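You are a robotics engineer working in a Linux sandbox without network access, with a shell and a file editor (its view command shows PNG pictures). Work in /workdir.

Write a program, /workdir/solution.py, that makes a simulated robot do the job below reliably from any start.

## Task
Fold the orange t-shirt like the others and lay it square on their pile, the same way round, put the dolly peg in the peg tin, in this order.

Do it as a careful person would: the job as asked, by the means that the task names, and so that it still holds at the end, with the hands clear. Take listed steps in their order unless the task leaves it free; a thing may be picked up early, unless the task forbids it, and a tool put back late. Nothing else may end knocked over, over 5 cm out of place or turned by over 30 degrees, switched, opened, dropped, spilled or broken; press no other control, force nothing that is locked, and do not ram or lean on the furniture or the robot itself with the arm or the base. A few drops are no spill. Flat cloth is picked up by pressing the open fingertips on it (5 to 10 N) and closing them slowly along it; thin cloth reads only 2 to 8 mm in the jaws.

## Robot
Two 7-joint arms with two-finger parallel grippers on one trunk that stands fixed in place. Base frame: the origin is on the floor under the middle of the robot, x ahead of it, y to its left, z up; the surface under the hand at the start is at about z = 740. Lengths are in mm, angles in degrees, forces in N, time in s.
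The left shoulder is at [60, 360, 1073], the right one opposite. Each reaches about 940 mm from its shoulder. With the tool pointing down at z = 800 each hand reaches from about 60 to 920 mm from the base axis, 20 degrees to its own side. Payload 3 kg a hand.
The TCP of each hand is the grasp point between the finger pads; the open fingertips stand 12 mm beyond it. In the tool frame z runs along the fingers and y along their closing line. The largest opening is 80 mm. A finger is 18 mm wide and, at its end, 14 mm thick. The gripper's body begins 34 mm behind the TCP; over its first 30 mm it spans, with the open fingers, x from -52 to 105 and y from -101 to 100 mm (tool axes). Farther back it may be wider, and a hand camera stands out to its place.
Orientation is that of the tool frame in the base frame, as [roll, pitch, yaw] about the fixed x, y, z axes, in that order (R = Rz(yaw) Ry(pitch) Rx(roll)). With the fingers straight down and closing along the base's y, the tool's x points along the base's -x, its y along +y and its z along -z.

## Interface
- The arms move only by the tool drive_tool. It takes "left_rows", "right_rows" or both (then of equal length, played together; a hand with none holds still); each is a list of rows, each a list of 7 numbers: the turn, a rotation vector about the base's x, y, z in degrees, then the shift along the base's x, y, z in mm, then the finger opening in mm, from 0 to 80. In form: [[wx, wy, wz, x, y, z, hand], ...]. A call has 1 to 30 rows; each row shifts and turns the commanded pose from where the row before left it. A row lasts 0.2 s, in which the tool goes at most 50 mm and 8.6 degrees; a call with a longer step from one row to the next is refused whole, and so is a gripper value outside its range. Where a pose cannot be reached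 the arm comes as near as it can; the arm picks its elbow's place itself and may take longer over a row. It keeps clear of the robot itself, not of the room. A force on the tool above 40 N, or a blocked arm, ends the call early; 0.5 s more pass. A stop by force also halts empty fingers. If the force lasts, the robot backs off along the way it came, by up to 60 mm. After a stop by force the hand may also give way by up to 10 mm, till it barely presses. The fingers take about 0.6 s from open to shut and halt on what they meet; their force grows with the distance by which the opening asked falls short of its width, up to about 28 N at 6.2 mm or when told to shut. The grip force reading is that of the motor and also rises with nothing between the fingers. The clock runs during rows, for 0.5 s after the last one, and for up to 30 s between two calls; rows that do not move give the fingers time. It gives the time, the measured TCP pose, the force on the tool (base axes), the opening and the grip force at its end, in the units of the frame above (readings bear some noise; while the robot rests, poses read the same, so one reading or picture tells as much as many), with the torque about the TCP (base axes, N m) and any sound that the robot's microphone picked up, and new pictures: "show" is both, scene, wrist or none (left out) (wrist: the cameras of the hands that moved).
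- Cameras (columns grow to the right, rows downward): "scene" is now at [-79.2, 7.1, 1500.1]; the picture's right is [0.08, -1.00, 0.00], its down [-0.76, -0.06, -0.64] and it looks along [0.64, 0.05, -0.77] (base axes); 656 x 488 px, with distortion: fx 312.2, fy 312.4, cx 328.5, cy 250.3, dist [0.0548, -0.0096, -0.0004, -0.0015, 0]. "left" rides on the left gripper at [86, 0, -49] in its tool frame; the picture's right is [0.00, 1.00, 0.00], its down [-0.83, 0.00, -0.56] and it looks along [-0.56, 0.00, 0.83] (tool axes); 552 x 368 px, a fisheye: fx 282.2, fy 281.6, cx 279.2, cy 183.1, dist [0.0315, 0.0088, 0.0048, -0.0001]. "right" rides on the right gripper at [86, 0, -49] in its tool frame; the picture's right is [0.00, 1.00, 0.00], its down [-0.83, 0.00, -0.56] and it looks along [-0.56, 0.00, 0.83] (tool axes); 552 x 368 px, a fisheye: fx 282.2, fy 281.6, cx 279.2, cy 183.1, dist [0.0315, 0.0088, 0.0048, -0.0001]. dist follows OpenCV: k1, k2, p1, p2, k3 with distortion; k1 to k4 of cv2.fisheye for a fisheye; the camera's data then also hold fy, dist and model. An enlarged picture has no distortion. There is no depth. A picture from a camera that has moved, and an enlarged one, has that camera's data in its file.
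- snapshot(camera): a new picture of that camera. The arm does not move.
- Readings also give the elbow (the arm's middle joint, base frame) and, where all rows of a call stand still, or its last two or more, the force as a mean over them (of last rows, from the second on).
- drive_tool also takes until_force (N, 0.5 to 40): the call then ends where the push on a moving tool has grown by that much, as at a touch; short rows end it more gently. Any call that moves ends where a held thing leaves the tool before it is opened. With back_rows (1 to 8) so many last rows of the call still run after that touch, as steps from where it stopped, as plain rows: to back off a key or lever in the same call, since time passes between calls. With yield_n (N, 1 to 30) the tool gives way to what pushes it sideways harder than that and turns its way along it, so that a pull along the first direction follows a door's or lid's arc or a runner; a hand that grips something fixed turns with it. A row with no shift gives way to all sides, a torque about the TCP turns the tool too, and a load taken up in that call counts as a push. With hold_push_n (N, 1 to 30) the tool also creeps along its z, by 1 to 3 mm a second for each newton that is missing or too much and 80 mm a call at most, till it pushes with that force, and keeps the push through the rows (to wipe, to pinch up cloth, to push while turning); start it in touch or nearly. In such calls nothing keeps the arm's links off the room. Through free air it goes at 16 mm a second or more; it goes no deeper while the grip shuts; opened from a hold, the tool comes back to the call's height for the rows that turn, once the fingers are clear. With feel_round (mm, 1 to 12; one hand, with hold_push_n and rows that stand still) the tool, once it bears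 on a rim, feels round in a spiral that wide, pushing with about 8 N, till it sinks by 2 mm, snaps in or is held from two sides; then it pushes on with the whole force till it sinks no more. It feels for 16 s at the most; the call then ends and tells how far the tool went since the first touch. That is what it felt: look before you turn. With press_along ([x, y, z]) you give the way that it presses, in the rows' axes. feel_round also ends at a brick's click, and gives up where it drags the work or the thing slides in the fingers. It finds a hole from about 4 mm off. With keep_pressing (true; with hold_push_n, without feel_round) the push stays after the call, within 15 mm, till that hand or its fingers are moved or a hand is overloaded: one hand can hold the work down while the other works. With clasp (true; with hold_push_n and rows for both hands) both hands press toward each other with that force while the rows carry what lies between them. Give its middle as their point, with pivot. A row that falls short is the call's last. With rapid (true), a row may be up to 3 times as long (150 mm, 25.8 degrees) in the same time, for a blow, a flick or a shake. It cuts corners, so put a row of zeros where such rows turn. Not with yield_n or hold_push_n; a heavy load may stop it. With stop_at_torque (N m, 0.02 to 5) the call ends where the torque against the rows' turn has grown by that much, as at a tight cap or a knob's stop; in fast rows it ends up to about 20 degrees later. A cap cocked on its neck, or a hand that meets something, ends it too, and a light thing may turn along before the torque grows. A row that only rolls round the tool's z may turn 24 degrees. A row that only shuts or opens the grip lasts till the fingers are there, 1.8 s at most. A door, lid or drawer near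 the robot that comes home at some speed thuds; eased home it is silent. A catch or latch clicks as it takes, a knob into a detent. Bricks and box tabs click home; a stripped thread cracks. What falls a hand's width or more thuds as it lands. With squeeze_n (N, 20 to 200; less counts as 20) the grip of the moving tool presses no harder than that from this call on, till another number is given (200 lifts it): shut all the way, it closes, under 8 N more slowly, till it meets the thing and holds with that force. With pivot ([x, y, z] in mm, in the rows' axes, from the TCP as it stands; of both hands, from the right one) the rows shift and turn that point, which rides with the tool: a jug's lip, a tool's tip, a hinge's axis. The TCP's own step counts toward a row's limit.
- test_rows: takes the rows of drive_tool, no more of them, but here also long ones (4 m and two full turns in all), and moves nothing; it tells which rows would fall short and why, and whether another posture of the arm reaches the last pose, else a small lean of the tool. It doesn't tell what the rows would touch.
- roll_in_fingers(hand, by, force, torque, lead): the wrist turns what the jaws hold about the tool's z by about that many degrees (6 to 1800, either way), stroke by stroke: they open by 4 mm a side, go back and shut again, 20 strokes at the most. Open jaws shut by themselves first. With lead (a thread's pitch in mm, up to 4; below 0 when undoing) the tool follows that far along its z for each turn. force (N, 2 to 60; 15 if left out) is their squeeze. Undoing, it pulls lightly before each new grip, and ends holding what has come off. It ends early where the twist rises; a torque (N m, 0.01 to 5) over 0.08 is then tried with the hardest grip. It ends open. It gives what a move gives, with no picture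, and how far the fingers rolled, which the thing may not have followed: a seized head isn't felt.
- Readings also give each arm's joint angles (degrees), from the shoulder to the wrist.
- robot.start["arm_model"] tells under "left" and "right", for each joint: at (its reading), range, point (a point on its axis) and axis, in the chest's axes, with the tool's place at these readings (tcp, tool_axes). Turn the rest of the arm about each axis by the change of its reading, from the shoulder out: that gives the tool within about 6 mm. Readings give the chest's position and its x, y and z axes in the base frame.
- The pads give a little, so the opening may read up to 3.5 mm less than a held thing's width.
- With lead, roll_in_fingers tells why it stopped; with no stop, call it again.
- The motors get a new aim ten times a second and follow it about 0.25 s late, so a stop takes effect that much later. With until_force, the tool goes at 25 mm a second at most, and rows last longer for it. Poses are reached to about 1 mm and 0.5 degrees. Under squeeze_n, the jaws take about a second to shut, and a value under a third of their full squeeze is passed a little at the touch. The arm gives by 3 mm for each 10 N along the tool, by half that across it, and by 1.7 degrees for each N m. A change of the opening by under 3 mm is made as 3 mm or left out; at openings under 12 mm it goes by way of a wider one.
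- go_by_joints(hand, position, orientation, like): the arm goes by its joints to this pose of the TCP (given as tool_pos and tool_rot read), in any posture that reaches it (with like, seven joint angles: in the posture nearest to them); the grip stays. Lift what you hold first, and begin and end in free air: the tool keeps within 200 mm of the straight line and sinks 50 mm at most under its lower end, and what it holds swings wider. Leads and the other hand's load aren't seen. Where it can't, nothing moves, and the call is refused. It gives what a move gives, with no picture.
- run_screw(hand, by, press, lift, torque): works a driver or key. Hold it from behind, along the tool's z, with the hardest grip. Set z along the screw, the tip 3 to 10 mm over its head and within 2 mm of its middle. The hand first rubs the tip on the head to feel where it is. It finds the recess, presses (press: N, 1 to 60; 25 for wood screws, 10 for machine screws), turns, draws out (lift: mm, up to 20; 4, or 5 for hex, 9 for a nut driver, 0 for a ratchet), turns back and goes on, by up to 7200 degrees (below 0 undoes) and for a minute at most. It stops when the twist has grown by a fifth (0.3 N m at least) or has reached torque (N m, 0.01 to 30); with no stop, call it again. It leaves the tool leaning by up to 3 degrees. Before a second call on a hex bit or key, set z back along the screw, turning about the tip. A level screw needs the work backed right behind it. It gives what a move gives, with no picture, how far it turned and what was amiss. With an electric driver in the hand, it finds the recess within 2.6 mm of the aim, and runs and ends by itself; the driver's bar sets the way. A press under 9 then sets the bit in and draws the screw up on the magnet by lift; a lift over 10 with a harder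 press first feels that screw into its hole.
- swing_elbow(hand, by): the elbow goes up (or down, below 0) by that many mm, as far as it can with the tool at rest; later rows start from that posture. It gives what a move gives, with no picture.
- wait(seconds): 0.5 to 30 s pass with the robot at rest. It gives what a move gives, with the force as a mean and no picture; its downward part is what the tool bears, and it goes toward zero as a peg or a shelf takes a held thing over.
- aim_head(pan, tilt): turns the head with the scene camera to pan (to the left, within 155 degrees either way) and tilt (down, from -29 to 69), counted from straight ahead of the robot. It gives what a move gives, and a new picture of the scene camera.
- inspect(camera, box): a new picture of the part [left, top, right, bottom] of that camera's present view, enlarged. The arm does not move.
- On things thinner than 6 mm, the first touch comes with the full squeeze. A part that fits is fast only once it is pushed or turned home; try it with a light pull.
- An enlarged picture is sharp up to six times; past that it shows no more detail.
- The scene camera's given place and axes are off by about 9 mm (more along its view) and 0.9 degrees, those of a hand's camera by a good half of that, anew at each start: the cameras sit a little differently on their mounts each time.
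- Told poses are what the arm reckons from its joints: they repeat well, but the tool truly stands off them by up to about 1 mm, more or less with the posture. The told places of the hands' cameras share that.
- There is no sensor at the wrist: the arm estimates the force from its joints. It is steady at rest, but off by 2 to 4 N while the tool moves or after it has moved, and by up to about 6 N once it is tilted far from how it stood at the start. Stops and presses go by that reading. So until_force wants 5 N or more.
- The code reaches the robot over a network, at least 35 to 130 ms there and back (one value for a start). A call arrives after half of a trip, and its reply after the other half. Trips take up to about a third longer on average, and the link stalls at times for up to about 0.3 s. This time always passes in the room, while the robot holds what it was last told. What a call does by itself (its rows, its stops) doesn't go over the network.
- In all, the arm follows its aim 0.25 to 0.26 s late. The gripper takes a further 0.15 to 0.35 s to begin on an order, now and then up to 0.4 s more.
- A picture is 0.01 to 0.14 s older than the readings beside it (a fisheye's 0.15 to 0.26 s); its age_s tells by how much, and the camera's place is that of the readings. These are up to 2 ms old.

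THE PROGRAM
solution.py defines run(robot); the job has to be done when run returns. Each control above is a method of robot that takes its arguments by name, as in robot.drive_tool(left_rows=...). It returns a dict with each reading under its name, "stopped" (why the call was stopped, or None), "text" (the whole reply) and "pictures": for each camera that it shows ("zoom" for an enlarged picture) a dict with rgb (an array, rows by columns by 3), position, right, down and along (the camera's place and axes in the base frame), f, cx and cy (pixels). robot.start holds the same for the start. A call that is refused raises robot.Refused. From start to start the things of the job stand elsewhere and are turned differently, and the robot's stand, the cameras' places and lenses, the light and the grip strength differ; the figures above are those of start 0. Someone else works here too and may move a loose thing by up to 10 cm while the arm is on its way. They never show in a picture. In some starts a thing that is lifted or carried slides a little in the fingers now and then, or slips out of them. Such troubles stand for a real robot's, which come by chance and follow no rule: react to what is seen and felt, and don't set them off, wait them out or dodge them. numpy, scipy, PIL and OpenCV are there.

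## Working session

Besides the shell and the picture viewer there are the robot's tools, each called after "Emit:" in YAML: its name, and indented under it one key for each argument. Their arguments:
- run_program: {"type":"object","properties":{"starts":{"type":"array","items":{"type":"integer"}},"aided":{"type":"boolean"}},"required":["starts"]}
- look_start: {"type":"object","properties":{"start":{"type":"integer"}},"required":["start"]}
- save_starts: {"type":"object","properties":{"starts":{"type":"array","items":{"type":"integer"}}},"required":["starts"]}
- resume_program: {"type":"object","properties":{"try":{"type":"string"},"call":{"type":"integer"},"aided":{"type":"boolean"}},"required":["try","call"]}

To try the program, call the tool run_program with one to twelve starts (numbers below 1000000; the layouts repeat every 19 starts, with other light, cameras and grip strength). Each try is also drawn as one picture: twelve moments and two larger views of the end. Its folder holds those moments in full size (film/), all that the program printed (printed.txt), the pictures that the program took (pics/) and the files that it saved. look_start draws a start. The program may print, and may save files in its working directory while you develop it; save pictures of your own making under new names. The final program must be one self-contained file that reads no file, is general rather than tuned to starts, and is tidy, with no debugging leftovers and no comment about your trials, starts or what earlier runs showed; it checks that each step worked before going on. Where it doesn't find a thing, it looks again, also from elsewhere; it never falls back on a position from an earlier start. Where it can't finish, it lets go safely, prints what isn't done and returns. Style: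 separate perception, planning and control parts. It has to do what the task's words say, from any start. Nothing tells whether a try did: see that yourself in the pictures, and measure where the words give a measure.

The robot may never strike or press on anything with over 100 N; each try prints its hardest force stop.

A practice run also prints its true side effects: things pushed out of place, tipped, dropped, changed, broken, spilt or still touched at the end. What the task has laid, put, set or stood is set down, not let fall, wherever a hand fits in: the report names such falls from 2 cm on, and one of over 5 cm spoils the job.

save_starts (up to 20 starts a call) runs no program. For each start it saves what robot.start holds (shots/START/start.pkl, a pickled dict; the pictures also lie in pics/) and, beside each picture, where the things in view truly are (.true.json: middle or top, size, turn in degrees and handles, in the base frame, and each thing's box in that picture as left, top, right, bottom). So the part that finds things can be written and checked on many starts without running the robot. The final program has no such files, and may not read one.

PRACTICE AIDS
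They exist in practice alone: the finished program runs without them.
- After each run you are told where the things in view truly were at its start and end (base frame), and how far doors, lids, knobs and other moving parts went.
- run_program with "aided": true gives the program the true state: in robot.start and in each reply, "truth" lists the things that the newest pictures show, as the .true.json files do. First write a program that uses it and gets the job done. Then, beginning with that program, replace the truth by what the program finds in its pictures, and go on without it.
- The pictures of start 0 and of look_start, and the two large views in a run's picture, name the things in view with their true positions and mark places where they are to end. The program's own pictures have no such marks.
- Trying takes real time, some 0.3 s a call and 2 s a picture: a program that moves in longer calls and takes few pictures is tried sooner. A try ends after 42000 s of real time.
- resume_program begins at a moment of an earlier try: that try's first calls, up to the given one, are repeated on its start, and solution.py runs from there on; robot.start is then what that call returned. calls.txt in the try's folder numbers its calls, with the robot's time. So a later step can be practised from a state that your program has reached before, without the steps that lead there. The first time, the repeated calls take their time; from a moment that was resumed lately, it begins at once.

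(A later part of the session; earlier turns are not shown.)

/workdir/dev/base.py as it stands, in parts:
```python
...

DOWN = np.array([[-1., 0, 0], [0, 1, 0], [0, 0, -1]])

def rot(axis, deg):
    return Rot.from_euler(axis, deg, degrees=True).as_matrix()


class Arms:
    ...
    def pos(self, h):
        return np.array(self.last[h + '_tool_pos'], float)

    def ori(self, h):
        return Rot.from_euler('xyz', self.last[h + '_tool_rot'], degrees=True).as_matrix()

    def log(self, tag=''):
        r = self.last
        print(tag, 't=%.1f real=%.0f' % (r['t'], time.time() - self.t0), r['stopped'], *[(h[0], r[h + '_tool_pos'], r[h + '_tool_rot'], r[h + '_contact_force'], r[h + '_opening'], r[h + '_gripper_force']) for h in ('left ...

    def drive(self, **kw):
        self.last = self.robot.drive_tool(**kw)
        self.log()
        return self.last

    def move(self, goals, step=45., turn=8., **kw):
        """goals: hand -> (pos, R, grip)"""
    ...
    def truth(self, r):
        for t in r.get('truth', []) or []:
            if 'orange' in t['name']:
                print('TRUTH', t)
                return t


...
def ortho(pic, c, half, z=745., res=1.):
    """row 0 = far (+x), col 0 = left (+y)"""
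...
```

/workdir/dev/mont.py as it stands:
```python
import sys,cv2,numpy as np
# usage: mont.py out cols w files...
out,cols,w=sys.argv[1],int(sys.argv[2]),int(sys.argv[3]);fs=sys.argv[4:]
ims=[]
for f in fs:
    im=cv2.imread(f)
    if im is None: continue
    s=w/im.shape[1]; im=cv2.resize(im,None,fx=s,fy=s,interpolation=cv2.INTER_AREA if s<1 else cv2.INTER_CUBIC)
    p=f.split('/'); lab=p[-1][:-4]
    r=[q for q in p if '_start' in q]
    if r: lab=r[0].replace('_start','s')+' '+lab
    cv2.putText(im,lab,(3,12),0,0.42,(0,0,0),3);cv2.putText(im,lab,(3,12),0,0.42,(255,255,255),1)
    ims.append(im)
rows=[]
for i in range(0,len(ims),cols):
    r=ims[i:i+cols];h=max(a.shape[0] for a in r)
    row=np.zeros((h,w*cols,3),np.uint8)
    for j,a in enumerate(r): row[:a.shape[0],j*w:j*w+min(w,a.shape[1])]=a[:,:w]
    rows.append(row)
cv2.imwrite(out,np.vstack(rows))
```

Emit:
run_program:
  starts: [0,9,13,17]
  aided: true

```text
start 0: the program ran to its end; ended at 56 s after 30 calls; force stops 0; side effects: none; picture: runs/004_start0/film.png
truly, at the start (base frame, mm): orange t-shirt middle [475.0, 360.0, 770.0], its own corners (two of the hem, then the upper outer ends) [[449.0, 379.0, 746.0], [436.0, 357.0, 746.0], [477.0, 269.0, 745.0], [394.0, 445.0, 745.0]], the middle of its top edge [497.0, 403.0, 745.0], 25% lying open; dolly peg middle [739.0, 318.0, 748.0], turned -33.0 degrees; peg tin top [719.0, -389.0, 744.0], turned -93.0 degrees; shallow laundry basket middle [461.0, 349.0, 765.0], turned -97.0 degrees; yellow two-by-two brick middle [366.0, 569.0, 752.0], turned 94.0 degrees; blue two-by-two brick middle [483.0, 601.0, 752.0], turned 87.0 degrees; blue two-by-four brick middle [364.0, 646.0, 752.0], turned -91.0 degrees; clear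 blue two-by-two brick middle [486.0, 664.0, 752.0], turned -94.0 degrees; yellow two-by-two brick middle [426.0, 721.0, 752.0], turned -92.0 degrees; yellow two-by-two brick middle [364.0, 720.0, 752.0], turned 86.0 degrees; black two-by-two brick middle [482.0, 723.0, 752.0], turned 94.0 degrees; red two-by-four brick middle [546.0, 704.0, 752.0], turned 91.0 degrees
truly, at the end (base frame, mm): orange t-shirt middle [406.0, -3.0, 752.0], its own corners (two of the hem, then the upper outer ends) [[480.0, 159.0, 742.0], [489.0, -148.0, 759.0], [413.0, -228.0, 743.0], [413.0, 231.0, 746.0]], the middle of its top edge [457.0, -5.0, 758.0], 42% lying open; dolly peg middle [739.0, 318.0, 748.0], turned -33.0 degrees; peg tin top [719.0, -389.0, 744.0], turned -93.0 degrees; folded green t-shirt middle [445.0, -396.0, 771.0], turned -85.0 degrees; shallow laundry basket middle [461.0, 349.0, 765.0], turned -97.0 degrees; folded red t-shirt middle [453.0, -386.0, 750.0], turned -90.0 degrees; yellow two-by-two brick middle [366.0, 569.0, 752.0], turned 94.0 degrees; blue two-by-two brick middle [483.0, 601.0, 752.0], turned 87.0 degrees; blue two-by-four brick middle [364.0, 646.0, 752.0], turned -91.0 degrees; clear blue two-by-two brick middle [486.0, 664.0, 752.0], turned -94.0 degrees
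]}
 t=39.3 real=170 None ('l', [553.1, 38.1, 849.3], [179.7, -0.2, 179.9], [-0.6, 0.5, 1.3], 45.0, 0.0) ('r', [502.5, -360.0, 879.3], [179.8, 0.1, 180.0], [-0.7, 0.3, 0.5], 2.1, 27.6)
 t=40.3 real=176 None ('l', [553.9, 37.9, 773.0], [179.9, 0.0, 179.9], [0.8, 0.7, 1.5], 45.0, 0.0) ('r', [502.2, -360.0, 879.2], [179.8, 0.1, 180.0], [-0.1, 0.1, 0.8], 2.1, 27.2)
 t=42.0 real=184 stopped in row 6 (left hand): the force on the tool changed by as much as was asked; the commanded pose now lies on the row's line, as far along as the tool got ('l', [553.6, 37.5, 755.1], [179.9, 0.0, 179.9], [0.6, 0.5, 2.0], 45.0, 0.0) ('r', [502.2, -360.0, 879.2], [179.8, 0.1, 180.0], [0.1, 0.3, 0.6], 2.1, 28.1)
 t=46.0 real=207 None ('l', [553.4, 36.9, 754.6], [179.9, 0.3, -179.9], [1.4, -0.3, 7.2], 3.4, 28.6) ('r', [502.3, -360.0, 879.2], [179.8, 0.1, 180.0], [0.1, -0.1, 0.6], 2.1, 28.4)
 t=48.6 real=225 None ('l', [580.3, 219.4, 1147.2], [-179.9, 0.1, -179.9], [-0.1, -3.7, 0.0], 3.4, 28.3) ('r', [580.8, -238.7, 1151.6], [179.7, 0.0, -179.9], [-0.5, 3.7, -1.1], 2.3, 28.4)
TRUTH {'name': 'orange t-shirt', 'centre': [580.0, -2.0, 1055.0], 'corners': [[556.0, 218.0, 1145.0], [575.0, -253.0, 1109.0], [600.0, -244.0, 1128.0], [611.0, 242.0, 1128.0]], 'top_z': 1157.0, 'own_corners': [[544.0, 151.0, 869.0], [589.0, -144.0, 871.0], [587.0, -247.0, 1100.0], [611.0, 242.0, 1128.0]], 'lies_open': 0.19, 'neck': [604.0, 0.0, 1028.0]}
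 t=51.2 real=244 None ('l', [373.6, 189.6, 790.8], [179.9, 0.2, -179.9], [1.4, -1.3, 1.3], 3.4, 28.1) ('r', [372.5, -271.2, 788.9], [179.7, 0.2, -179.9], [-0.7, 3.7, 0.6], 2.3, 28.2)
 t=53.0 real=256 None ('l', [372.3, 189.7, 789.0], [179.9, 0.0, 179.8], [0.1, 1.4, 1.1], 50.2, 0.0) ('r', [370.8, -272.7, 788.8], [179.9, 0.2, 179.9], [0.5, 0.5, 1.0], 50.4, 0.0)
 t=55.3 real=258 None ('l', [379.8, 379.6, 1050.3], [-179.9, 0.1, 179.8], [1.0, 0.2, 0.7], 50.2, 0.1) ('r', [379.6, -461.5, 1049.4], [179.7, 0.3, 179.9], [-0.6, 0.8, -0.2], 50.5, 0.0)
TRUTH {'name': 'orange t-shirt', 'centre': [406.0, -3.0, 752.0], 'corners': [[335.0, 196.0, 742.0], [344.0, -200.0, 749.0], [408.0, -239.0, 753.0], [413.0, 231.0, 746.0]], 'top_z': 785.0, 'own_corners': [[480.0, 159.0, 742.0], [489.0, -148.0, 759.0], [413.0, -228.0, 743.0], [413.0, 231.0, 746.0]], 'lies_open': 0.42, 'neck': [457.0, -5.0, 758.0]}
 t=55.3 real=258 None ('l', [379.8, 379.6, 1050.3], [-179.9, 0.1, 179.8], [1.0, 0.2, 0.7], 50.2, 0.1) ('r', [379.6, -461.5, 1049.4], [179.7, 0.3, 179.9], [-0.6, 0.8, -0.2], 50.5, 0.0)

start 9: the program ran to its end; ended at 73 s after 30 calls; force stops 0; side effects: none; picture: runs/004_start9/film.png
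truly, at the start (base frame, mm): orange t-shirt middle [500.0, 490.0, 770.0], its own corners (two of the hem, then the upper outer ends) [[467.0, 490.0, 746.0], [469.0, 464.0, 746.0], [553.0, 417.0, 745.0], [383.0, 512.0, 745.0]], the middle of its top edge [492.0, 537.0, 745.0], 25% lying open; dolly peg middle [718.0, 358.0, 748.0], turned 101.0 degrees; peg tin top [659.0, -276.0, 744.0], turned -54.0 degrees; shallow laundry basket middle [494.0, 472.0, 765.0], turned -61.0 degrees; leaflet middle [936.0, -75.0, 873.0], turned 90.0 degrees; peg tin middle [659.0, -276.0, 755.0], turned -54.0 degrees; yellow two-by-two brick middle [316.0, 669.0, 752.0], turned 94.0 degrees; blue two-by-two brick middle [433.0, 701.0, 752.0], turned 87.0 degrees; folded green t-shirt middle [393.0, -287.0, 771.0], turned -91.0 degrees
truly, at the end (base frame, mm): orange t-shirt middle [420.0, 1.0, 754.0], its own corners (two of the hem, then the upper outer ends) [[376.0, 229.0, 742.0], [488.0, 26.0, 742.0], [398.0, -175.0, 772.0], [417.0, 186.0, 754.0]], the middle of its top edge [503.0, -32.0, 743.0], 39% lying open; dolly peg middle [718.0, 358.0, 748.0], turned 101.0 degrees; peg tin top [659.0, -276.0, 744.0], turned -54.0 degrees; folded green t-shirt middle [393.0, -287.0, 771.0], turned -91.0 degrees; folded red t-shirt middle [403.0, -285.0, 750.0], turned -94.0 degrees; shallow laundry basket middle [494.0, 472.0, 765.0], turned -61.0 degrees; yellow two-by-two brick middle [316.0, 669.0, 752.0], turned 94.0 degrees; blue two-by-two brick middle [433.0, 701.0, 752.0], turned 87.0 degrees; blue two-by-four brick middle [314.0, 746.0, 752.0], turned -91.0 degrees; clear blue two-by-two brick middle [436.0, 764.0, 752.0], turned -94.0 degrees; peg tin middle [659.0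, -276.0, 755.0], turned -54.0 degrees; yellow two-by-two brick middle [376.0, 821.0, 752.0], turned -92.0 degrees; red two-by-four brick middle [496.0, 804.0, 752.0], turned 91.0 degrees; yellow two-by-two brick middle [314.0, 820.0, 752.0], turned 86.0 degrees; black two-by-two brick middle [432.0, 823.0, 752.0], turned 94.0 degrees
9 None ('l', [481.9, 108.9, 849.2], [-180.0, 0.1, 180.0], [0.0, 0.9, -1.7], 45.1, 0.1) ('r', [534.0, -237.1, 880.7], [-179.9, 0.2, -180.0], [1.2, 0.8, 2.4], 3.8, 8.3)
 t=51.2 real=230 None ('l', [481.6, 106.5, 772.6], [-179.9, 0.1, 180.0], [-1.3, 2.6, 1.2], 45.1, 0.2) ('r', [534.0, -237.1, 880.7], [-179.9, 0.2, -180.0], [1.3, 0.0, 2.2], 3.8, 7.7)
 t=52.8 real=241 stopped in row 5 (left hand): the force on the tool changed by as much as was asked; the commanded pose now lies on the row's line, as far along as the tool got ('l', [482.6, 107.1, 761.1], [-179.6, 0.1, -180.0], [1.3, 2.9, 4.5], 45.1, 0.2) ('r', [533.8, -237.3, 880.8], [-179.9, 0.2, -180.0], [-1.0, -0.2, 2.5], 3.8, 7.7)
 t=61.6 real=351 None ('l', [482.7, 106.9, 758.2], [-180.0, 0.3, 179.8], [0.9, -0.6, 7.0], 5.7, 4.8) ('r', [534.0, -237.2, 880.7], [-179.9, 0.2, -180.0], [-0.2, 1.3, 2.0], 3.8, 7.4)
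 t=65.0 real=391 None ('l', [612.3, 339.5, 1149.8], [-179.7, 0.1, 179.6], [-0.2, -6.8, -0.9], 6.5, 5.9) ('r', [612.7, -114.5, 1151.5], [179.5, 0.3, -179.8], [-0.6, 9.8, 1.5], 3.5, 25.4)
TRUTH {'name': 'orange t-shirt', 'centre': [617.0, 164.0, 1091.0], 'corners': [[591.0, -114.0, 1136.0], [632.0, -112.0, 1136.0], [670.0, 346.0, 1040.0], [585.0, 358.0, 1150.0]], 'top_z': 1160.0, 'own_corners': [[651.0, 319.0, 1079.0], [586.0, 136.0, 939.0], [612.0, -114.0, 1146.0], [660.0, 332.0, 1010.0]], 'lies_open': 0.25, 'neck': [634.0, 97.0, 1015.0]}
 t=67.6 real=422 None ('l', [406.1, 312.3, 789.4], [179.9, 0.3, 179.6], [-0.2, -8.7, 1.3], 6.8, 7.0) ('r', [406.3, -148.4, 791.4], [179.5, 0.6, -179.8], [1.3, 11.2, 1.5], 3.5, 25.2)
 t=70.2 real=471 None ('l', [406.1, 313.6, 789.0], [-179.9, -0.2, -179.9], [1.8, 1.3, 2.8], 49.7, 0.1) ('r', [406.6, -150.2, 789.8], [-179.9, 0.0, -179.8], [1.9, -0.2, 1.3], 49.7, 0.0)
 t=72.4 real=485 None ('l', [378.8, 504.2, 1048.9], [-179.8, -0.2, -180.0], [0.1, 0.6, 1.8], 49.7, 0.0) ('r', [378.0, -341.1, 1048.7], [179.9, 0.1, -179.7], [-1.0, 1.4, 1.7], 49.7, 0.1)
TRUTH {'name': 'orange t-shirt', 'centre': [420.0, 1.0, 754.0], 'corners': [[330.0, 182.0, 743.0], [359.0, -184.0, 755.0], [513.0, -116.0, 745.0], [376.0, 229.0, 742.0]], 'top_z': 791.0, 'own_corners': [[376.0, 229.0, 742.0], [488.0, 26.0, 742.0], [398.0, -175.0, 772.0], [417.0, 186.0, 754.0]], 'lies_open': 0.39, 'neck': [503.0, -32.0, 743.0]}
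 t=72.4 real=486 None ('l', [378.8, 504.2, 1048.9], [-179.8, -0.2, -180.0], [0.1, 0.6, 1.8], 49.7, 0.0) ('r', [378.0, -341.1, 1048.7], [179.9, 0.1, -179.7], [-1.0, 1.4, 1.7], 49.7, 0.1)

start 13: the program ran to its end; ended at 67 s after 30 calls; force stops 0; side effects: none; picture: runs/004_start13/film.png
truly, at the start (base frame, mm): orange t-shirt middle [420.0, 314.0, 770.0], its own corners (two of the hem, then the upper outer ends) [[390.0, 328.0, 746.0], [382.0, 303.0, 746.0], [440.0, 226.0, 745.0], [322.0, 381.0, 745.0]], the middle of its top edge [432.0, 361.0, 745.0], 25% lying open; dolly peg middle [608.0, 197.0, 748.0], turned 19.0 degrees; peg tin top [681.0, -466.0, 744.0], turned -74.0 degrees; shallow laundry basket middle [408.0, 301.0, 765.0], turned -85.0 degrees; blue two-by-two brick middle [433.0, 551.0, 752.0], turned 87.0 degrees; yellow two-by-two brick middle [316.0, 520.0, 752.0], turned 94.0 degrees; clear blue two-by-two brick middle [436.0, 614.0, 752.0], turned -94.0 degrees; red two-by-four brick middle [495.0, 654.0, 752.0], turned 91.0 degrees; blue two-by-four brick middle [314.0, 596.0, 752.0], turned -91.0 degrees; black two-by-two brick middle [432.0, 673.0, 752.0], turned 94.0 degrees
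truly, at the end (base frame, mm): orange t-shirt middle [359.0, -104.0, 751.0], its own corners (two of the hem, then the upper outer ends) [[316.0, 148.0, 742.0], [364.0, -73.0, 742.0], [298.0, -329.0, 752.0], [480.0, 38.0, 742.0]], the middle of its top edge [419.0, -212.0, 742.0], 47% lying open; dolly peg middle [608.0, 197.0, 748.0], turned 19.0 degrees; peg tin top [681.0, -466.0, 744.0], turned -74.0 degrees; folded green t-shirt middle [400.0, -451.0, 771.0], turned -89.0 degrees; shallow laundry basket middle [412.0, 313.0, 765.0], turned -87.0 degrees; yellow two-by-two brick middle [316.0, 520.0, 752.0], turned 94.0 degrees; blue two-by-two brick middle [433.0, 551.0, 752.0], turned 87.0 degrees; blue two-by-four brick middle [314.0, 596.0, 752.0], turned -91.0 degrees; clear blue two-by-two brick middle [436.0, 614.0, 752.0], turned -94.0 degrees; peg tin middle [681.0, -466.0, 755.0], turned -74.0 degrees
.5, -2.3, 849.8], [179.8, -0.1, -179.9], [-0.8, 1.3, -0.1], 44.9, 0.0) ('r', [447.8, -409.0, 879.3], [179.9, 0.0, -179.9], [-0.5, 1.3, -0.2], 4.4, 43.9)
 t=51.3 real=247 None ('l', [435.4, -2.3, 771.4], [-180.0, 0.0, -180.0], [-0.2, -0.1, -0.3], 44.9, 0.0) ('r', [447.9, -409.2, 879.2], [-180.0, 0.0, -179.9], [-0.2, 0.7, -1.3], 4.4, 43.4)
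 t=53.1 real=260 stopped in row 6 (left hand): the force on the tool changed by as much as was asked; the commanded pose now lies on the row's line, as far along as the tool got ('l', [435.9, -2.9, 756.4], [-179.8, 0.1, -179.9], [0.2, -0.7, 1.5], 44.9, 0.0) ('r', [447.8, -409.1, 879.2], [179.9, 0.0, -179.9], [-0.7, 1.1, -1.0], 4.4, 44.6)
 t=55.2 real=274 None ('l', [435.8, -3.5, 755.5], [-179.9, 0.3, 179.8], [0.6, 0.1, 6.3], 2.7, 43.0) ('r', [447.9, -409.0, 879.2], [179.9, 0.0, -179.9], [-0.6, 1.6, -1.2], 4.4, 44.0)
 t=57.9 real=300 None ('l', [527.2, 171.8, 1147.7], [-179.9, -0.2, -179.9], [-0.9, -1.5, -1.1], 2.7, 44.1) ('r', [527.5, -288.3, 1149.9], [179.9, -0.1, -179.9], [-0.5, 2.3, -0.7], 4.4, 44.1)
TRUTH {'name': 'orange t-shirt', 'centre': [539.0, -79.0, 1052.0], 'corners': [[502.0, -295.0, 1138.0], [565.0, -300.0, 1125.0], [554.0, 168.0, 1133.0], [513.0, 172.0, 1142.0]], 'top_z': 1159.0, 'own_corners': [[523.0, 172.0, 1134.0], [509.0, -59.0, 959.0], [524.0, -289.0, 1141.0], [565.0, 49.0, 866.0]], 'lies_open': 0.2, 'neck': [546.0, -198.0, 939.0]}
 t=62.9 real=361 None ('l', [317.6, 140.9, 789.7], [-179.9, -0.1, -179.9], [-0.8, -0.8, -0.3], 2.7, 44.4) ('r', [318.1, -319.9, 790.1], [-180.0, 0.1, -180.0], [0.6, 2.7, 0.8], 4.4, 44.1)
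 t=64.5 real=376 None ('l', [318.6, 140.9, 789.3], [-179.8, -0.2, -179.9], [0.7, 0.6, 0.1], 50.5, 0.1) ('r', [318.2, -319.6, 790.0], [179.9, 0.0, -180.0], [0.9, 0.8, 0.5], 49.6, 0.0)
 t=67.2 real=380 None ('l', [380.0, 331.6, 1050.6], [179.9, 0.1, -180.0], [0.1, 0.3, -0.6], 50.5, 0.0) ('r', [379.8, -509.7, 1050.1], [179.8, 0.0, -180.0], [-0.8, 1.4, -1.7], 49.6, 0.1)
TRUTH {'name': 'orange t-shirt', 'centre': [359.0, -104.0, 751.0], 'corners': [[286.0, -335.0, 742.0], [398.0, -312.0, 745.0], [475.0, 47.0, 745.0], [307.0, 143.0, 742.0]], 'top_z': 779.0, 'own_corners': [[316.0, 148.0, 742.0], [364.0, -73.0, 742.0], [298.0, -329.0, 752.0], [480.0, 38.0, 742.0]], 'lies_open': 0.47, 'neck': [419.0, -212.0, 742.0]}
 t=67.2 real=381 None ('l', [380.0, 331.6, 1050.6], [179.9, 0.1, -180.0], [0.1, 0.3, -0.6], 50.5, 0.0) ('r', [379.8, -509.7, 1050.1], [179.8, 0.0, -180.0], [-0.8, 1.4, -1.7], 49.6, 0.1)

start 17: the program ran to its end; ended at 77 s after 30 calls; force stops 0; side effects: none; picture: runs/004_start17/film.png
truly, at the start (base frame, mm): orange t-shirt middle [417.0, 445.0, 770.0], its own corners (two of the hem, then the upper outer ends) [[390.0, 463.0, 746.0], [378.0, 440.0, 746.0], [422.0, 355.0, 745.0], [331.0, 526.0, 745.0]], the middle of its top edge [436.0, 489.0, 745.0], 25% lying open; dolly peg middle [681.0, 451.0, 748.0], turned -121.0 degrees; peg tin top [669.0, -223.0, 744.0], turned -60.0 degrees; shallow laundry basket middle [403.0, 433.0, 765.0], turned -94.0 degrees; blue two-by-two brick middle [433.0, 701.0, 752.0], turned 87.0 degrees; yellow two-by-two brick middle [316.0, 669.0, 752.0], turned 94.0 degrees; clear blue two-by-two brick middle [436.0, 764.0, 752.0], turned -94.0 degrees; blue two-by-four brick middle [314.0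, 746.0, 752.0], turned -91.0 degrees; red two-by-four brick middle [496.0, 804.0, 752.0], turned 91.0 degrees; yellow two-by-two brick middle [376.0, 821.0, 752.0], turned -92.0 degrees; black two-by-two brick middle [432.0, 823.0, 752.0], turned 94.0 degrees; yellow two-by-two brick middle [314.0, 820.0, 752.0], turned 86.0 degrees; peg tin middle [669.0, -223.0, 755.0], turned -60.0 degrees
truly, at the end (base frame, mm): orange t-shirt middle [337.0, 93.0, 753.0], its own corners (two of the hem, then the upper outer ends) [[417.0, 238.0, 745.0], [417.0, -41.0, 742.0], [337.0, -128.0, 741.0], [323.0, 306.0, 741.0]], the middle of its top edge [326.0, 80.0, 747.0], 40% lying open; dolly peg middle [681.0, 451.0, 748.0], turned -121.0 degrees; peg tin top [669.0, -223.0, 744.0], turned -60.0 degrees; folded green t-shirt middle [402.0, -296.0, 771.0], turned -78.0 degrees; shallow laundry basket middle [404.0, 435.0, 765.0], turned -94.0 degrees; folded red t-shirt middle [406.0, -276.0, 750.0], turned -88.0 degrees; peg tin middle [669.0, -223.0, 755.0], turned -60.0 degrees
2 None ('l', [523.6, 101.2, 850.2], [179.8, -0.2, 179.9], [1.5, 0.4, -1.5], 45.0, 0.0) ('r', [443.2, -275.9, 880.3], [179.9, 0.1, -179.9], [-1.0, 0.2, 0.8], 5.2, 7.9)
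 t=54.5 real=270 None ('l', [524.6, 100.6, 771.6], [-180.0, -0.1, 179.9], [1.1, 0.9, -0.5], 45.0, 0.1) ('r', [443.3, -276.1, 880.1], [179.9, 0.0, -179.8], [-1.1, -1.4, 1.0], 5.2, 8.1)
 t=56.2 real=286 stopped in row 5 (left hand): the force on the tool changed by as much as was asked; the commanded pose now lies on the row's line, as far along as the tool got ('l', [524.5, 101.6, 756.7], [-179.8, 0.0, 179.9], [1.4, 0.8, 1.9], 45.0, 0.6) ('r', [443.4, -276.0, 880.1], [179.9, 0.0, -179.9], [-2.2, -1.3, 0.1], 5.2, 8.1)
 t=63.8 real=400 None ('l', [524.4, 100.4, 755.8], [-179.9, 0.3, -179.8], [-0.2, 0.9, 7.2], 6.2, 7.2) ('r', [443.4, -276.0, 880.1], [179.9, 0.0, -179.9], [-2.0, -1.0, 0.2], 5.2, 8.2)
 t=66.8 real=452 None ('l', [522.5, 301.8, 1147.6], [-179.7, 0.1, 180.0], [1.0, -7.4, -2.6], 6.4, 8.4) ('r', [523.0, -153.8, 1151.7], [179.5, 0.1, -179.5], [-1.8, 6.4, -1.7], 4.2, 40.5)
TRUTH {'name': 'orange t-shirt', 'centre': [522.0, 89.0, 1066.0], 'corners': [[506.0, 302.0, 1137.0], [507.0, -155.0, 1139.0], [550.0, -155.0, 1132.0], [554.0, 313.0, 1142.0]], 'top_z': 1161.0, 'own_corners': [[505.0, 245.0, 881.0], [512.0, -38.0, 875.0], [537.0, -155.0, 1137.0], [519.0, 304.0, 1133.0]], 'lies_open': 0.18, 'neck': [518.0, 77.0, 1062.0]}
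 t=70.5 real=525 None ('l', [314.5, 272.4, 790.4], [-179.6, 0.2, -180.0], [1.6, -7.6, 0.6], 6.4, 8.1) ('r', [315.5, -186.2, 791.5], [179.5, 0.5, -179.4], [1.6, 7.8, 6.3], 4.2, 40.9)
 t=73.5 real=563 None ('l', [315.1, 270.4, 790.8], [-179.2, 0.2, 179.9], [0.2, -0.9, -1.1], 50.4, 0.1) ('r', [316.2, -184.4, 791.7], [179.7, 0.2, -180.0], [-0.9, -0.4, -0.9], 50.4, 0.1)
 t=77.3 real=568 None ('l', [378.9, 468.7, 1048.7], [179.9, 0.0, 179.9], [0.1, -0.1, -1.0], 50.4, 0.0) ('r', [376.6, -383.1, 1046.1], [180.0, -0.1, -179.8], [0.3, 1.4, -0.9], 50.4, 0.1)
TRUTH {'name': 'orange t-shirt', 'centre': [337.0, 93.0, 753.0], 'corners': [[322.0, 319.0, 746.0], [316.0, -132.0, 742.0], [338.0, -145.0, 742.0], [359.0, 309.0, 742.0]], 'top_z': 795.0, 'own_corners': [[417.0, 238.0, 745.0], [417.0, -41.0, 742.0], [337.0, -128.0, 741.0], [323.0, 306.0, 741.0]], 'lies_open': 0.4, 'neck': [326.0, 80.0, 747.0]}
 t=77.3 real=568 None ('l', [378.9, 468.7, 1048.7], [179.9, 0.0, 179.9], [0.1, -0.1, -1.0], 50.4, 0.0) ('r', [376.6, -383.1, 1046.1], [180.0, -0.1, -179.8], [0.3, 1.4, -0.9], 50.4, 0.1)
```

```bash
cd /workdir; python3 dev/mont.py pics/a.png 4 340 runs/004_start{0,9,13,17}/o1.png runs/004_start{0,9,13,17}/o2.png runs/004_start{0,9,13,17}/o3.png; ls runs/004_start0/pics | grep png | tr '\n' ' '; python3 dev/mont.py pics/b.png 2 656 runs/004_start{0,13,17}/pics/026_scene.png runs/004_start13/pics/030_zoom.png
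```

```text
000_left.png 000_right.png 000_scene.png 002_scene.png 008_zoom.png 014_zoom.png 017_right.png 019_right.png 022_zoom.png 026_zoom.png 029_left.png 031_left.png 033_scene.png 038_zoom.png [ WARN:0@0.011] global loadsave.cpp:275 findDecoder imread_('runs/004_start0/pics/026_scene.png'): can't open/read file: check file path/integrity
[ WARN:0@0.011] global loadsave.cpp:275 findDecoder imread_('runs/004_start13/pics/026_scene.png'): can't open/read file: check file path/integrity
[ WARN:0@0.011] global loadsave.cpp:275 findDecoder imread_('runs/004_start17/pics/026_scene.png'): can't open/read file: check file path/integrity
[ WARN:0@0.011] global loadsave.cpp:275 findDecoder imread_('runs/004_start13/pics/030_zoom.png'): can't open/read file: check file path/integrity
Traceback (most recent call last):
  File "/workdir/dev/mont.py", line 20, in <module>
    cv2.imwrite(out,np.vstack(rows))
                    ~~~~~~~~~^^^^^^
ValueError: need at least one array to concatenate
```

View /workdir/pics/a.png

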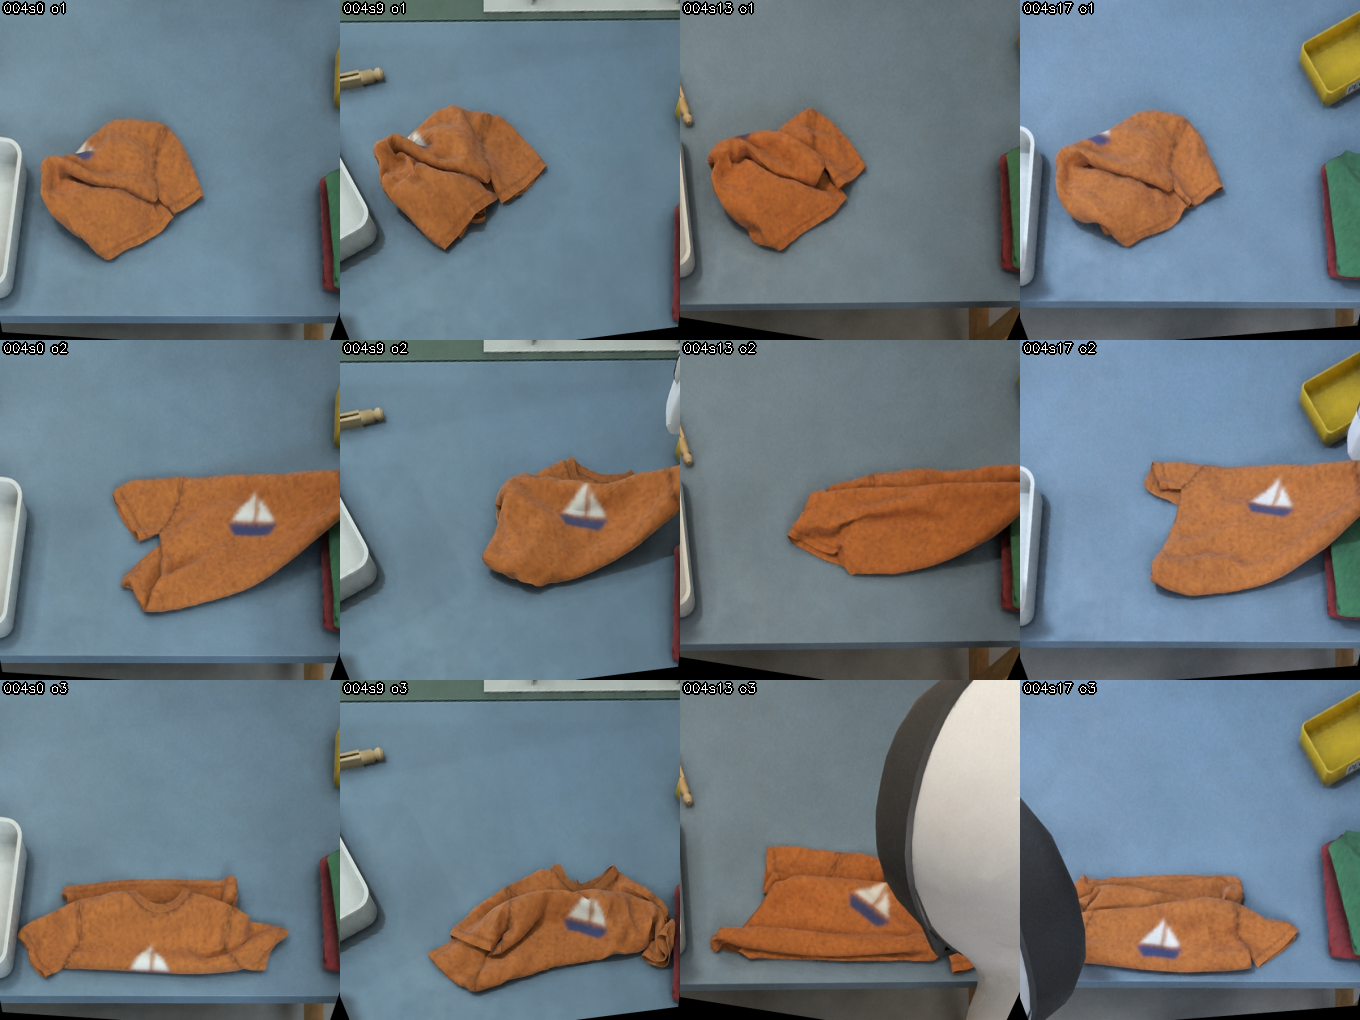

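View /workdir/pics/b.png

```text
The path /workdir/pics/b.png does not exist. Please provide a valid path.
```

```bash
cd /workdir; python3 dev/mont.py pics/b.png 2 656 runs/004_start{0,17}/pics/033_scene.png runs/004_start0/pics/038_zoom.png runs/004_start0/pics/029_left.png runs/004_start{0,17}/pics/022_zoom.png; grep -v TRUTH runs/004_start9/printed.txt | cut -c1-230 | sed -n 1,22p; cat runs/004_start0/calls.txt | tr '\n' ';'
```

```text
 t=3.3 real=2 None ('l', [500.1, 489.7, 850.0], [180.0, 0.0, -179.9], [-0.9, 1.2, 0.3], 40.0, 0.0) ('r', [380.6, -337.2, 1051.0], [180.0, 0.0, 180.0], [-0.3, -0.7, 1.6], 40.0, 0.0)
 t=5.7 real=7 None ('l', [499.6, 490.2, 795.4], [180.0, 0.0, -179.9], [-0.9, 1.2, 0.3], 40.0, 0.1) ('r', [380.4, -337.4, 1050.8], [180.0, 0.0, 180.0], [1.6, 0.3, 1.3], 40.0, 0.0)
 t=11.3 real=46 None ('l', [499.6, 490.2, 795.3], [180.0, 0.0, -179.9], [-1.2, 0.7, -0.3], 4.1, 9.4) ('r', [380.5, -337.2, 1050.9], [180.0, 0.0, 180.0], [1.7, -0.6, 2.5], 40.0, 0.1)
 t=13.5 real=58 None ('l', [500.4, 490.0, 1149.0], [180.0, 0.1, -179.9], [0.2, 1.7, -1.3], 4.1, 9.1) ('r', [380.7, -337.1, 1050.8], [180.0, 0.0, 180.0], [1.8, -2.1, 1.9], 40.0, 0.1)
 t=15.9 real=68 None ('l', [532.7, 111.9, 1100.3], [179.8, -0.1, -179.9], [-1.7, 0.1, 1.3], 4.1, 9.3) ('r', [380.3, -337.0, 1051.0], [180.0, 0.0, 180.0], [0.2, 0.3, 1.3], 40.0, 0.1)
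 t=17.2 real=75 None ('l', [533.9, 112.0, 1000.8], [-180.0, 0.0, 180.0], [-1.2, 4.0, 1.9], 4.1, 8.9) ('r', [380.6, -337.2, 1050.7], [180.0, 0.0, 180.0], [-0.2, 0.2, 1.4], 40.0, 0.0)
 t=19.0 real=85 None ('l', [535.0, 291.9, 799.7], [-179.9, 0.1, 179.9], [0.0, 2.5, 1.4], 4.1, 9.2) ('r', [380.4, -337.5, 1050.7], [180.0, 0.0, 180.0], [0.7, 1.0, 1.9], 40.0, 0.1)
 t=20.6 real=94 None ('l', [534.4, 292.7, 799.5], [-180.0, 0.1, 180.0], [0.0, 2.5, 0.6], 59.9, 0.1) ('r', [380.7, -337.2, 1050.7], [180.0, 0.0, 180.0], [0.7, 0.0, 1.5], 40.0, 0.0)
 t=23.0 real=99 None ('l', [379.1, 501.7, 1049.5], [-179.9, 0.2, 180.0], [-0.5, 1.9, 1.7], 59.9, 0.1) ('r', [380.9, -337.1, 1050.6], [180.0, -0.1, 180.0], [1.0, 0.4, 0.6], 40.0, 0.1)
 t=26.0 real=102 None ('l', [379.2, 501.8, 1049.9], [-180.0, 0.1, 180.0], [-0.7, 3.6, 2.4], 59.9, 0.0) ('r', [570.1, 40.5, 850.0], [-179.8, -0.2, 180.0], [1.8, -0.8, 3.4], 45.1, 0.0)
 t=27.8 real=103 None ('l', [379.4, 502.0, 1049.8], [-180.0, 0.1, 180.0], [-0.4, 3.2, 1.6], 59.9, 0.1) ('r', [572.2, 42.2, 771.8], [-179.9, 0.0, 180.0], [1.6, -2.0, 1.9], 45.1, 0.0)
 t=29.6 real=109 stopped in row 6 (right hand): the force on the tool changed by as much as was asked; the commanded pose now lies on the row's line, as far along as the tool got ('l', [379.3, 502.0, 1049.8], [-180.0, 0.1, 180.0],
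 t=37.8 real=157 None ('l', [379.3, 502.0, 1049.8], [-180.0, 0.1, 180.0], [-1.0, 4.1, 0.3], 59.9, 0.1) ('r', [571.9, 42.7, 754.3], [179.7, 0.0, -179.9], [2.3, -1.9, 7.8], 3.8, 7.5)
 t=40.6 real=173 None ('l', [379.4, 502.0, 1049.8], [-180.0, 0.1, 180.0], [0.0, 3.2, 1.6], 59.9, 0.0) ('r', [544.3, 209.1, 1154.7], [179.8, 0.1, 180.0], [1.1, 1.4, 2.0], 3.8, 7.9)
 t=41.5 real=177 None ('l', [379.4, 501.9, 1049.8], [-180.0, 0.1, 180.0], [-0.3, 2.8, 1.2], 59.9, 0.0) ('r', [544.0, 209.7, 1154.7], [-180.0, 0.2, -180.0], [0.9, 0.1, 0.3], 3.8, 7.8)
 t=45.8 real=199 None ('l', [379.4, 502.0, 1049.7], [-180.0, 0.1, 180.0], [-0.3, 1.6, 1.7], 59.9, 0.2) ('r', [533.9, -237.4, 881.0], [-179.9, 0.2, -180.0], [0.9, -0.7, 1.7], 3.8, 7.5)
 t=49.5 real=219 None ('l', [481.9, 108.9, 849.2], [-180.0, 0.1, 180.0], [0.0, 0.9, -1.7], 45.1, 0.1) ('r', [534.0, -237.1, 880.7], [-179.9, 0.2, -180.0], [1.2, 0.8, 2.4], 3.8, 8.3)
 t=51.2 real=230 None ('l', [481.6, 106.5, 772.6], [-179.9, 0.1, 180.0], [-1.3, 2.6, 1.2], 45.1, 0.2) ('r', [534.0, -237.1, 880.7], [-179.9, 0.2, -180.0], [1.3, 0.0, 2.2], 3.8, 7.7)
 t=52.8 real=241 stopped in row 5 (left hand): the force on the tool changed by as much as was asked; the commanded pose now lies on the row's line, as far along as the tool got ('l', [482.6, 107.1, 761.1], [-179.6, 0.1, -180.0], 
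 t=61.6 real=351 None ('l', [482.7, 106.9, 758.2], [-180.0, 0.3, 179.8], [0.9, -0.6, 7.0], 5.7, 4.8) ('r', [534.0, -237.2, 880.7], [-179.9, 0.2, -180.0], [-0.2, 1.3, 2.0], 3.8, 7.4)
 t=65.0 real=391 None ('l', [612.3, 339.5, 1149.8], [-179.7, 0.1, 179.6], [-0.2, -6.8, -0.9], 6.5, 5.9) ('r', [612.7, -114.5, 1151.5], [179.5, 0.3, -179.8], [-0.6, 9.8, 1.5], 3.5, 25.4)
 t=67.6 real=422 None ('l', [406.1, 312.3, 789.4], [179.9, 0.3, 179.6], [-0.2, -8.7, 1.3], 6.8, 7.0) ('r', [406.3, -148.4, 791.4], [179.5, 0.6, -179.8], [1.3, 11.2, 1.5], 3.5, 25.2)
1 2.6 s drive_tool;2 3.8 s aim_head;3 5.0 s drive_tool;4 6.2 s drive_tool;5 8.4 s drive_tool;6 11.6 s drive_tool;7 11.7 s inspect;8 13.6 s drive_tool;9 15.4 s drive_tool;10 17.0 s drive_tool;11 19.2 s drive_tool;12 19.3 s inspect;13 22.0 s drive_tool;14 23.0 s drive_tool;15 24.8 s drive_tool;16 27.8 s drive_tool;17 31.7 s drive_tool;18 31.8 s inspect;19 32.9 s drive_tool;20 36.5 s drive_tool;21 36.6 s inspect;22 39.3 s drive_tool;23 40.3 s drive_tool;24 42.0 s drive_tool;25 46.0 s drive_tool;26 48.6 s drive_tool;27 51.2 s drive_tool;28 53.0 s drive_tool;29 55.3 s drive_tool;30 55.4 s inspect;[ WARN:0@0.014] global loadsave.cpp:275 findDecoder imread_('runs/004_start17/pics/033_scene.png'): can't open/read file: check file path/integrity
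[ WARN:0@0.059] global loadsave.cpp:275 findDecoder imread_('runs/004_start17/pics/022_zoom.png'): can't open/read file: check file path/integrity
```

View /workdir/pics/b.png

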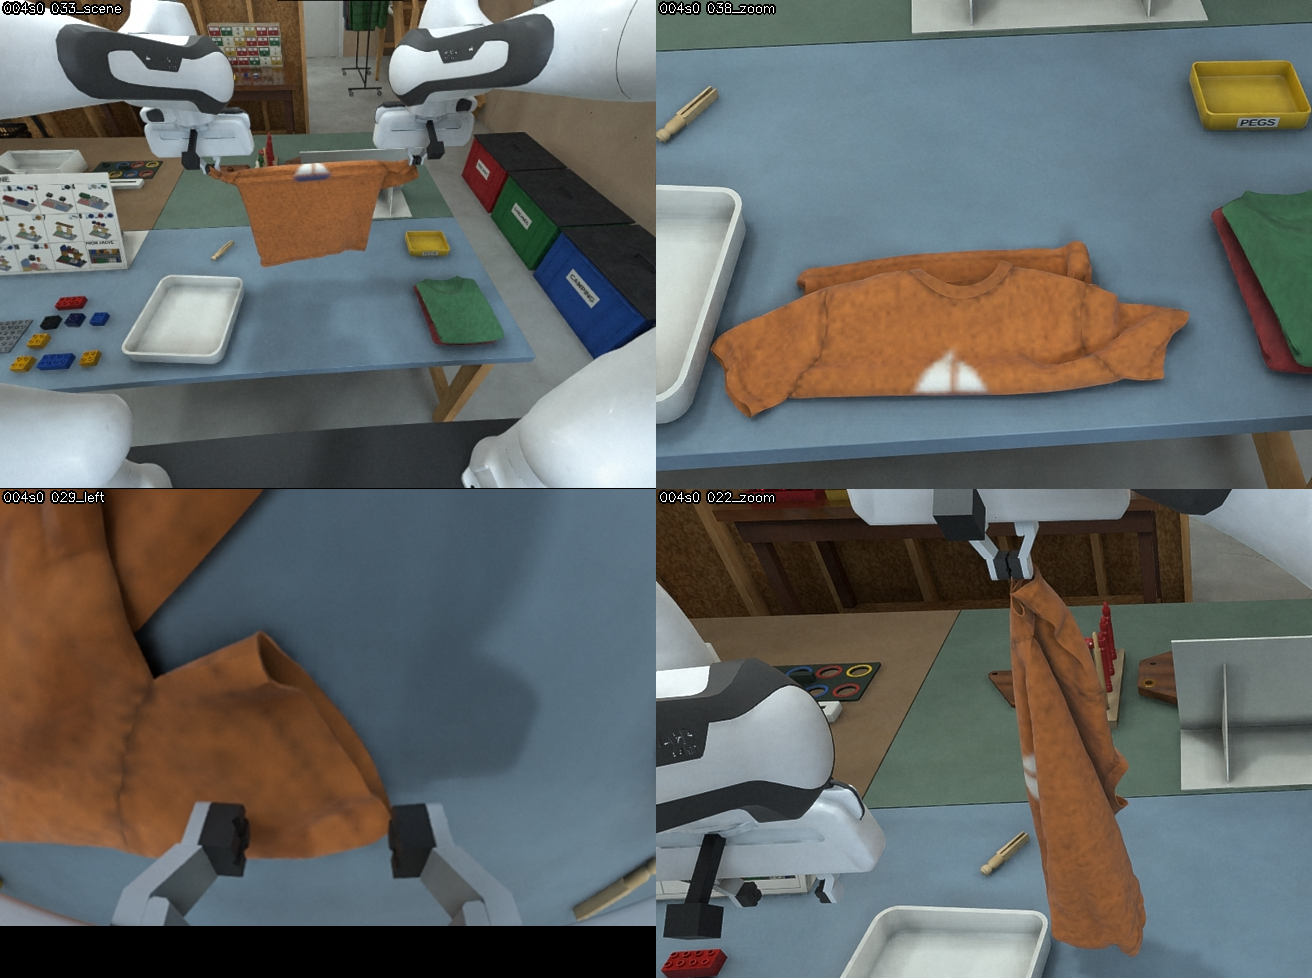

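```bash
cd /workdir; python3 - <<'EOF'
s=open('dev/base.py').read()
s=s.replace("for h in ('left', 'right')], flush=True)","for h in ('left', 'right')], file=LOG, flush=True)")
s=s.replace("print('TRUTH', t)","print('TRUTH', t, file=LOG, flush=True)").replace("if 'orange' in t['name']:","if 'orange' in t['name'] or 'green t' in t['name']:").replace("                return t\n","")
s=s.replace("DOWN = np","LOG = open('log.txt', 'w')\nDOWN = np",1)
s=s.replace("r['stopped'], *[","(r['stopped'] or '')[:70], *[")
s+='''

def aim(yaw=0, lean=0, toward=180):
    """tool down, turned by yaw, its top leaning by lean toward the azimuth"""
    a = np.radians(toward)
    return Rot.from_rotvec(np.radians(lean) * np.array([-np.sin(a), np.cos(a), 0])).as_matrix() @ rot('z', yaw) @ DOWN


class Lab(Arms):
    n = 0

    def look(self, c, h=480, half=300, left=(350, 480, 1000)):
        R = aim(0, 26, 0)
        cam = np.array([c[0], c[1], 745 + h])
        g = {'right': (cam - R @ [86, 0, -49], R, 80)}
        if left is not None:
            g['left'] = (left, DOWN, None)
        self.move(g)
        r = self.robot.inspect(camera='right', box=[110, 0, 448, 300])
        self.truth(r)
        im, X, Y = ortho(r['pictures']['zoom'], c, half, res=half / 300)
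        self.n += 1
        out = im[..., ::-1].copy()
        for v in range(-1000, 1000, 50):
            j = int((c[1] + half - v) * 300 / half); i = int((c[0] + half - v) * 300 / half)
            cv2.line(out, (j, 590), (j, 600), (0, 255, 255)); cv2.putText(out, str(v), (j - 14, 586), 0, .35, (0, 255, 255))
            cv2.line(out, (0, i), (10, i), (0, 255, 255)); cv2.putText(out, str(v), (12, i + 4), 0, .35, (0, 255, 255))
        cv2.imwrite('o%d.png' % self.n, out)
        return im, X, Y

    def pinch(self, spots, w=45, z=764, push=7):
        self.move({h: ([p[0], p[1], 830], R, w) for h, (p, R) in spots.items()})
        self.move({h: ([p[0], p[1], z], R, w) for h, (p, R) in spots.items()}, step=30)
        self.drive(**{h + '_rows': [[0] * 6 + [w]] * 5 for h in spots}, hold_push_n=push)
        r = self.drive(**{h + '_rows': [[0] * 6 + [g] for g in (w * .66, w * .33, 0)] for h in spots}, hold_push_n=push, show='wrist')
        print(r['text'].split('left_tool_pos')[0], r['text'].split('head pan')[1], file=LOG)
        for h in spots:
            self.grip[h] = 0.

    def path(self, ways, step=45., turn=8., **kw):
        """ways: hand -> list of (pos, R)"""
        rows = {h: [] for h in ways}
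        cur = {h: (self.pos(h), self.ori(h)) for h in ways}
        for i in range(len(next(iter(ways.values())))):
            d = {}
            n = 1
            for h in ways:
                p, R = ways[h][i]
                p = np.array(p, float)
                R = cur[h][1] if R is None else R
                d[h] = np.r_[Rot.from_matrix(R @ cur[h][1].T).as_rotvec(degrees=True), p - cur[h][0]]
                n = max(n, int(np.ceil(np.linalg.norm(d[h][3:]) / step)), int(np.ceil(np.linalg.norm(d[h][:3]) / turn)))
                cur[h] = (p, R)
            for h in ways:
                rows[h] += [[*map(float, d[h] / n), self.grip[h]]] * n
        N = len(next(iter(rows.values())))
        for i in range(0, N, 30):
            r = self.drive(**{h + '_rows': v[i:i + 30] for h, v in rows.items()}, **kw)
            if r['stopped']:
                break
        return r

    def shot(self, box=(170, 90, 500, 370)):
        self.truth(self.robot.inspect(camera='scene', box=list(box)))
'''
open('dev/base.py','w').write(s)
EOF
cat > dev/e3.py <<'EOF'

def run(robot):
    A = Lab(robot)
    RL, RR = aim(-90), aim(90)
    A.pinch({'left': ([474, 148], RL), 'right': ([482, -140], RR)}, w=40, z=770)
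    A.path({'left': [([420, 120, 1000], None), ([330, 100, 1230], None)], 'right': [([420, -150, 1000], None), ([330, -175, 1230], None)]})
    A.shot((130, 90, 530, 450))
    L = [(300, 1180), (340, 1130), (700, 830), (740, 775)]
    A.path({'left': [([x, 100, z], None) for x, z in L], 'right': [([x, -175, z], None) for x, z in L]})
    A.shot()
    A.move({'left': (None, None, 45), 'right': (None, None, 45)})
    A.path({'left': [([760, 100, 850], None)], 'right': [([760, -175, 850], None)]})
    A.look([550, -40])
EOF
cat dev/base.py dev/e3.py > solution.py
```

```text
(no output)
```

Emit:
resume_program:
  try: "004_start0"
  call: 30
  aided: true

```text
start 0: the program ran to its end; ended at 79 s after 12 calls; force stops 0; side effects: none; picture: runs/005_start0/film.png
truly, at the start (base frame, mm): orange t-shirt middle [475.0, 360.0, 770.0], its own corners (two of the hem, then the upper outer ends) [[449.0, 379.0, 746.0], [436.0, 357.0, 746.0], [477.0, 269.0, 745.0], [394.0, 445.0, 745.0]], the middle of its top edge [497.0, 403.0, 745.0], 25% lying open; dolly peg middle [739.0, 318.0, 748.0], turned -33.0 degrees; peg tin top [719.0, -389.0, 744.0], turned -93.0 degrees; shallow laundry basket middle [461.0, 349.0, 765.0], turned -97.0 degrees; yellow two-by-two brick middle [366.0, 569.0, 752.0], turned 94.0 degrees; blue two-by-two brick middle [483.0, 601.0, 752.0], turned 87.0 degrees; blue two-by-four brick middle [364.0, 646.0, 752.0], turned -91.0 degrees; clear blue two-by-two brick middle [486.0, 664.0, 752.0], turned -94.0 degrees; yellow two-by-two brick middle [426.0, 721.0, 752.0], turned -92.0 degrees; yellow two-by-two brick middle [364.0, 720.0, 752.0], turned 86.0 degrees; black two-by-two brick middle [482.0, 723.0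, 752.0], turned 94.0 degrees; red two-by-four brick middle [546.0, 704.0, 752.0], turned 91.0 degrees
truly, at the end (base frame, mm): orange t-shirt middle [480.0, -160.0, 753.0], its own corners (two of the hem, then the upper outer ends) [[542.0, -254.0, 742.0], [740.0, -174.0, 747.0], [393.0, -195.0, 758.0], [450.0, -68.0, 741.0]], the middle of its top edge [314.0, -231.0, 741.0], 43% lying open; dolly peg middle [739.0, 318.0, 748.0], turned -33.0 degrees; peg tin top [719.0, -389.0, 744.0], turned -93.0 degrees; yellow two-by-two brick middle [366.0, 569.0, 752.0], turned 94.0 degrees; blue two-by-four brick middle [364.0, 646.0, 752.0], turned -91.0 degrees; shallow laundry basket middle [461.0, 349.0, 765.0], turned -97.0 degrees; blue two-by-two brick middle [483.0, 601.0, 752.0], turned 87.0 degrees; clear blue two-by-two brick middle [486.0, 664.0, 752.0], turned -94.0 degrees; yellow two-by-two brick middle [364.0, 720.0, 752.0], turned 86.0 degrees; yellow two-by-two brick middle [426.0, 721.0, 752.0], turned -92.0 degrees; black two-by-two brick middle [482.0, 723.0, 752.0], turned 94.0 degrees; red two-by-four brick middle [546.0, 704.0, 752.0], turned 91.0 degrees
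```

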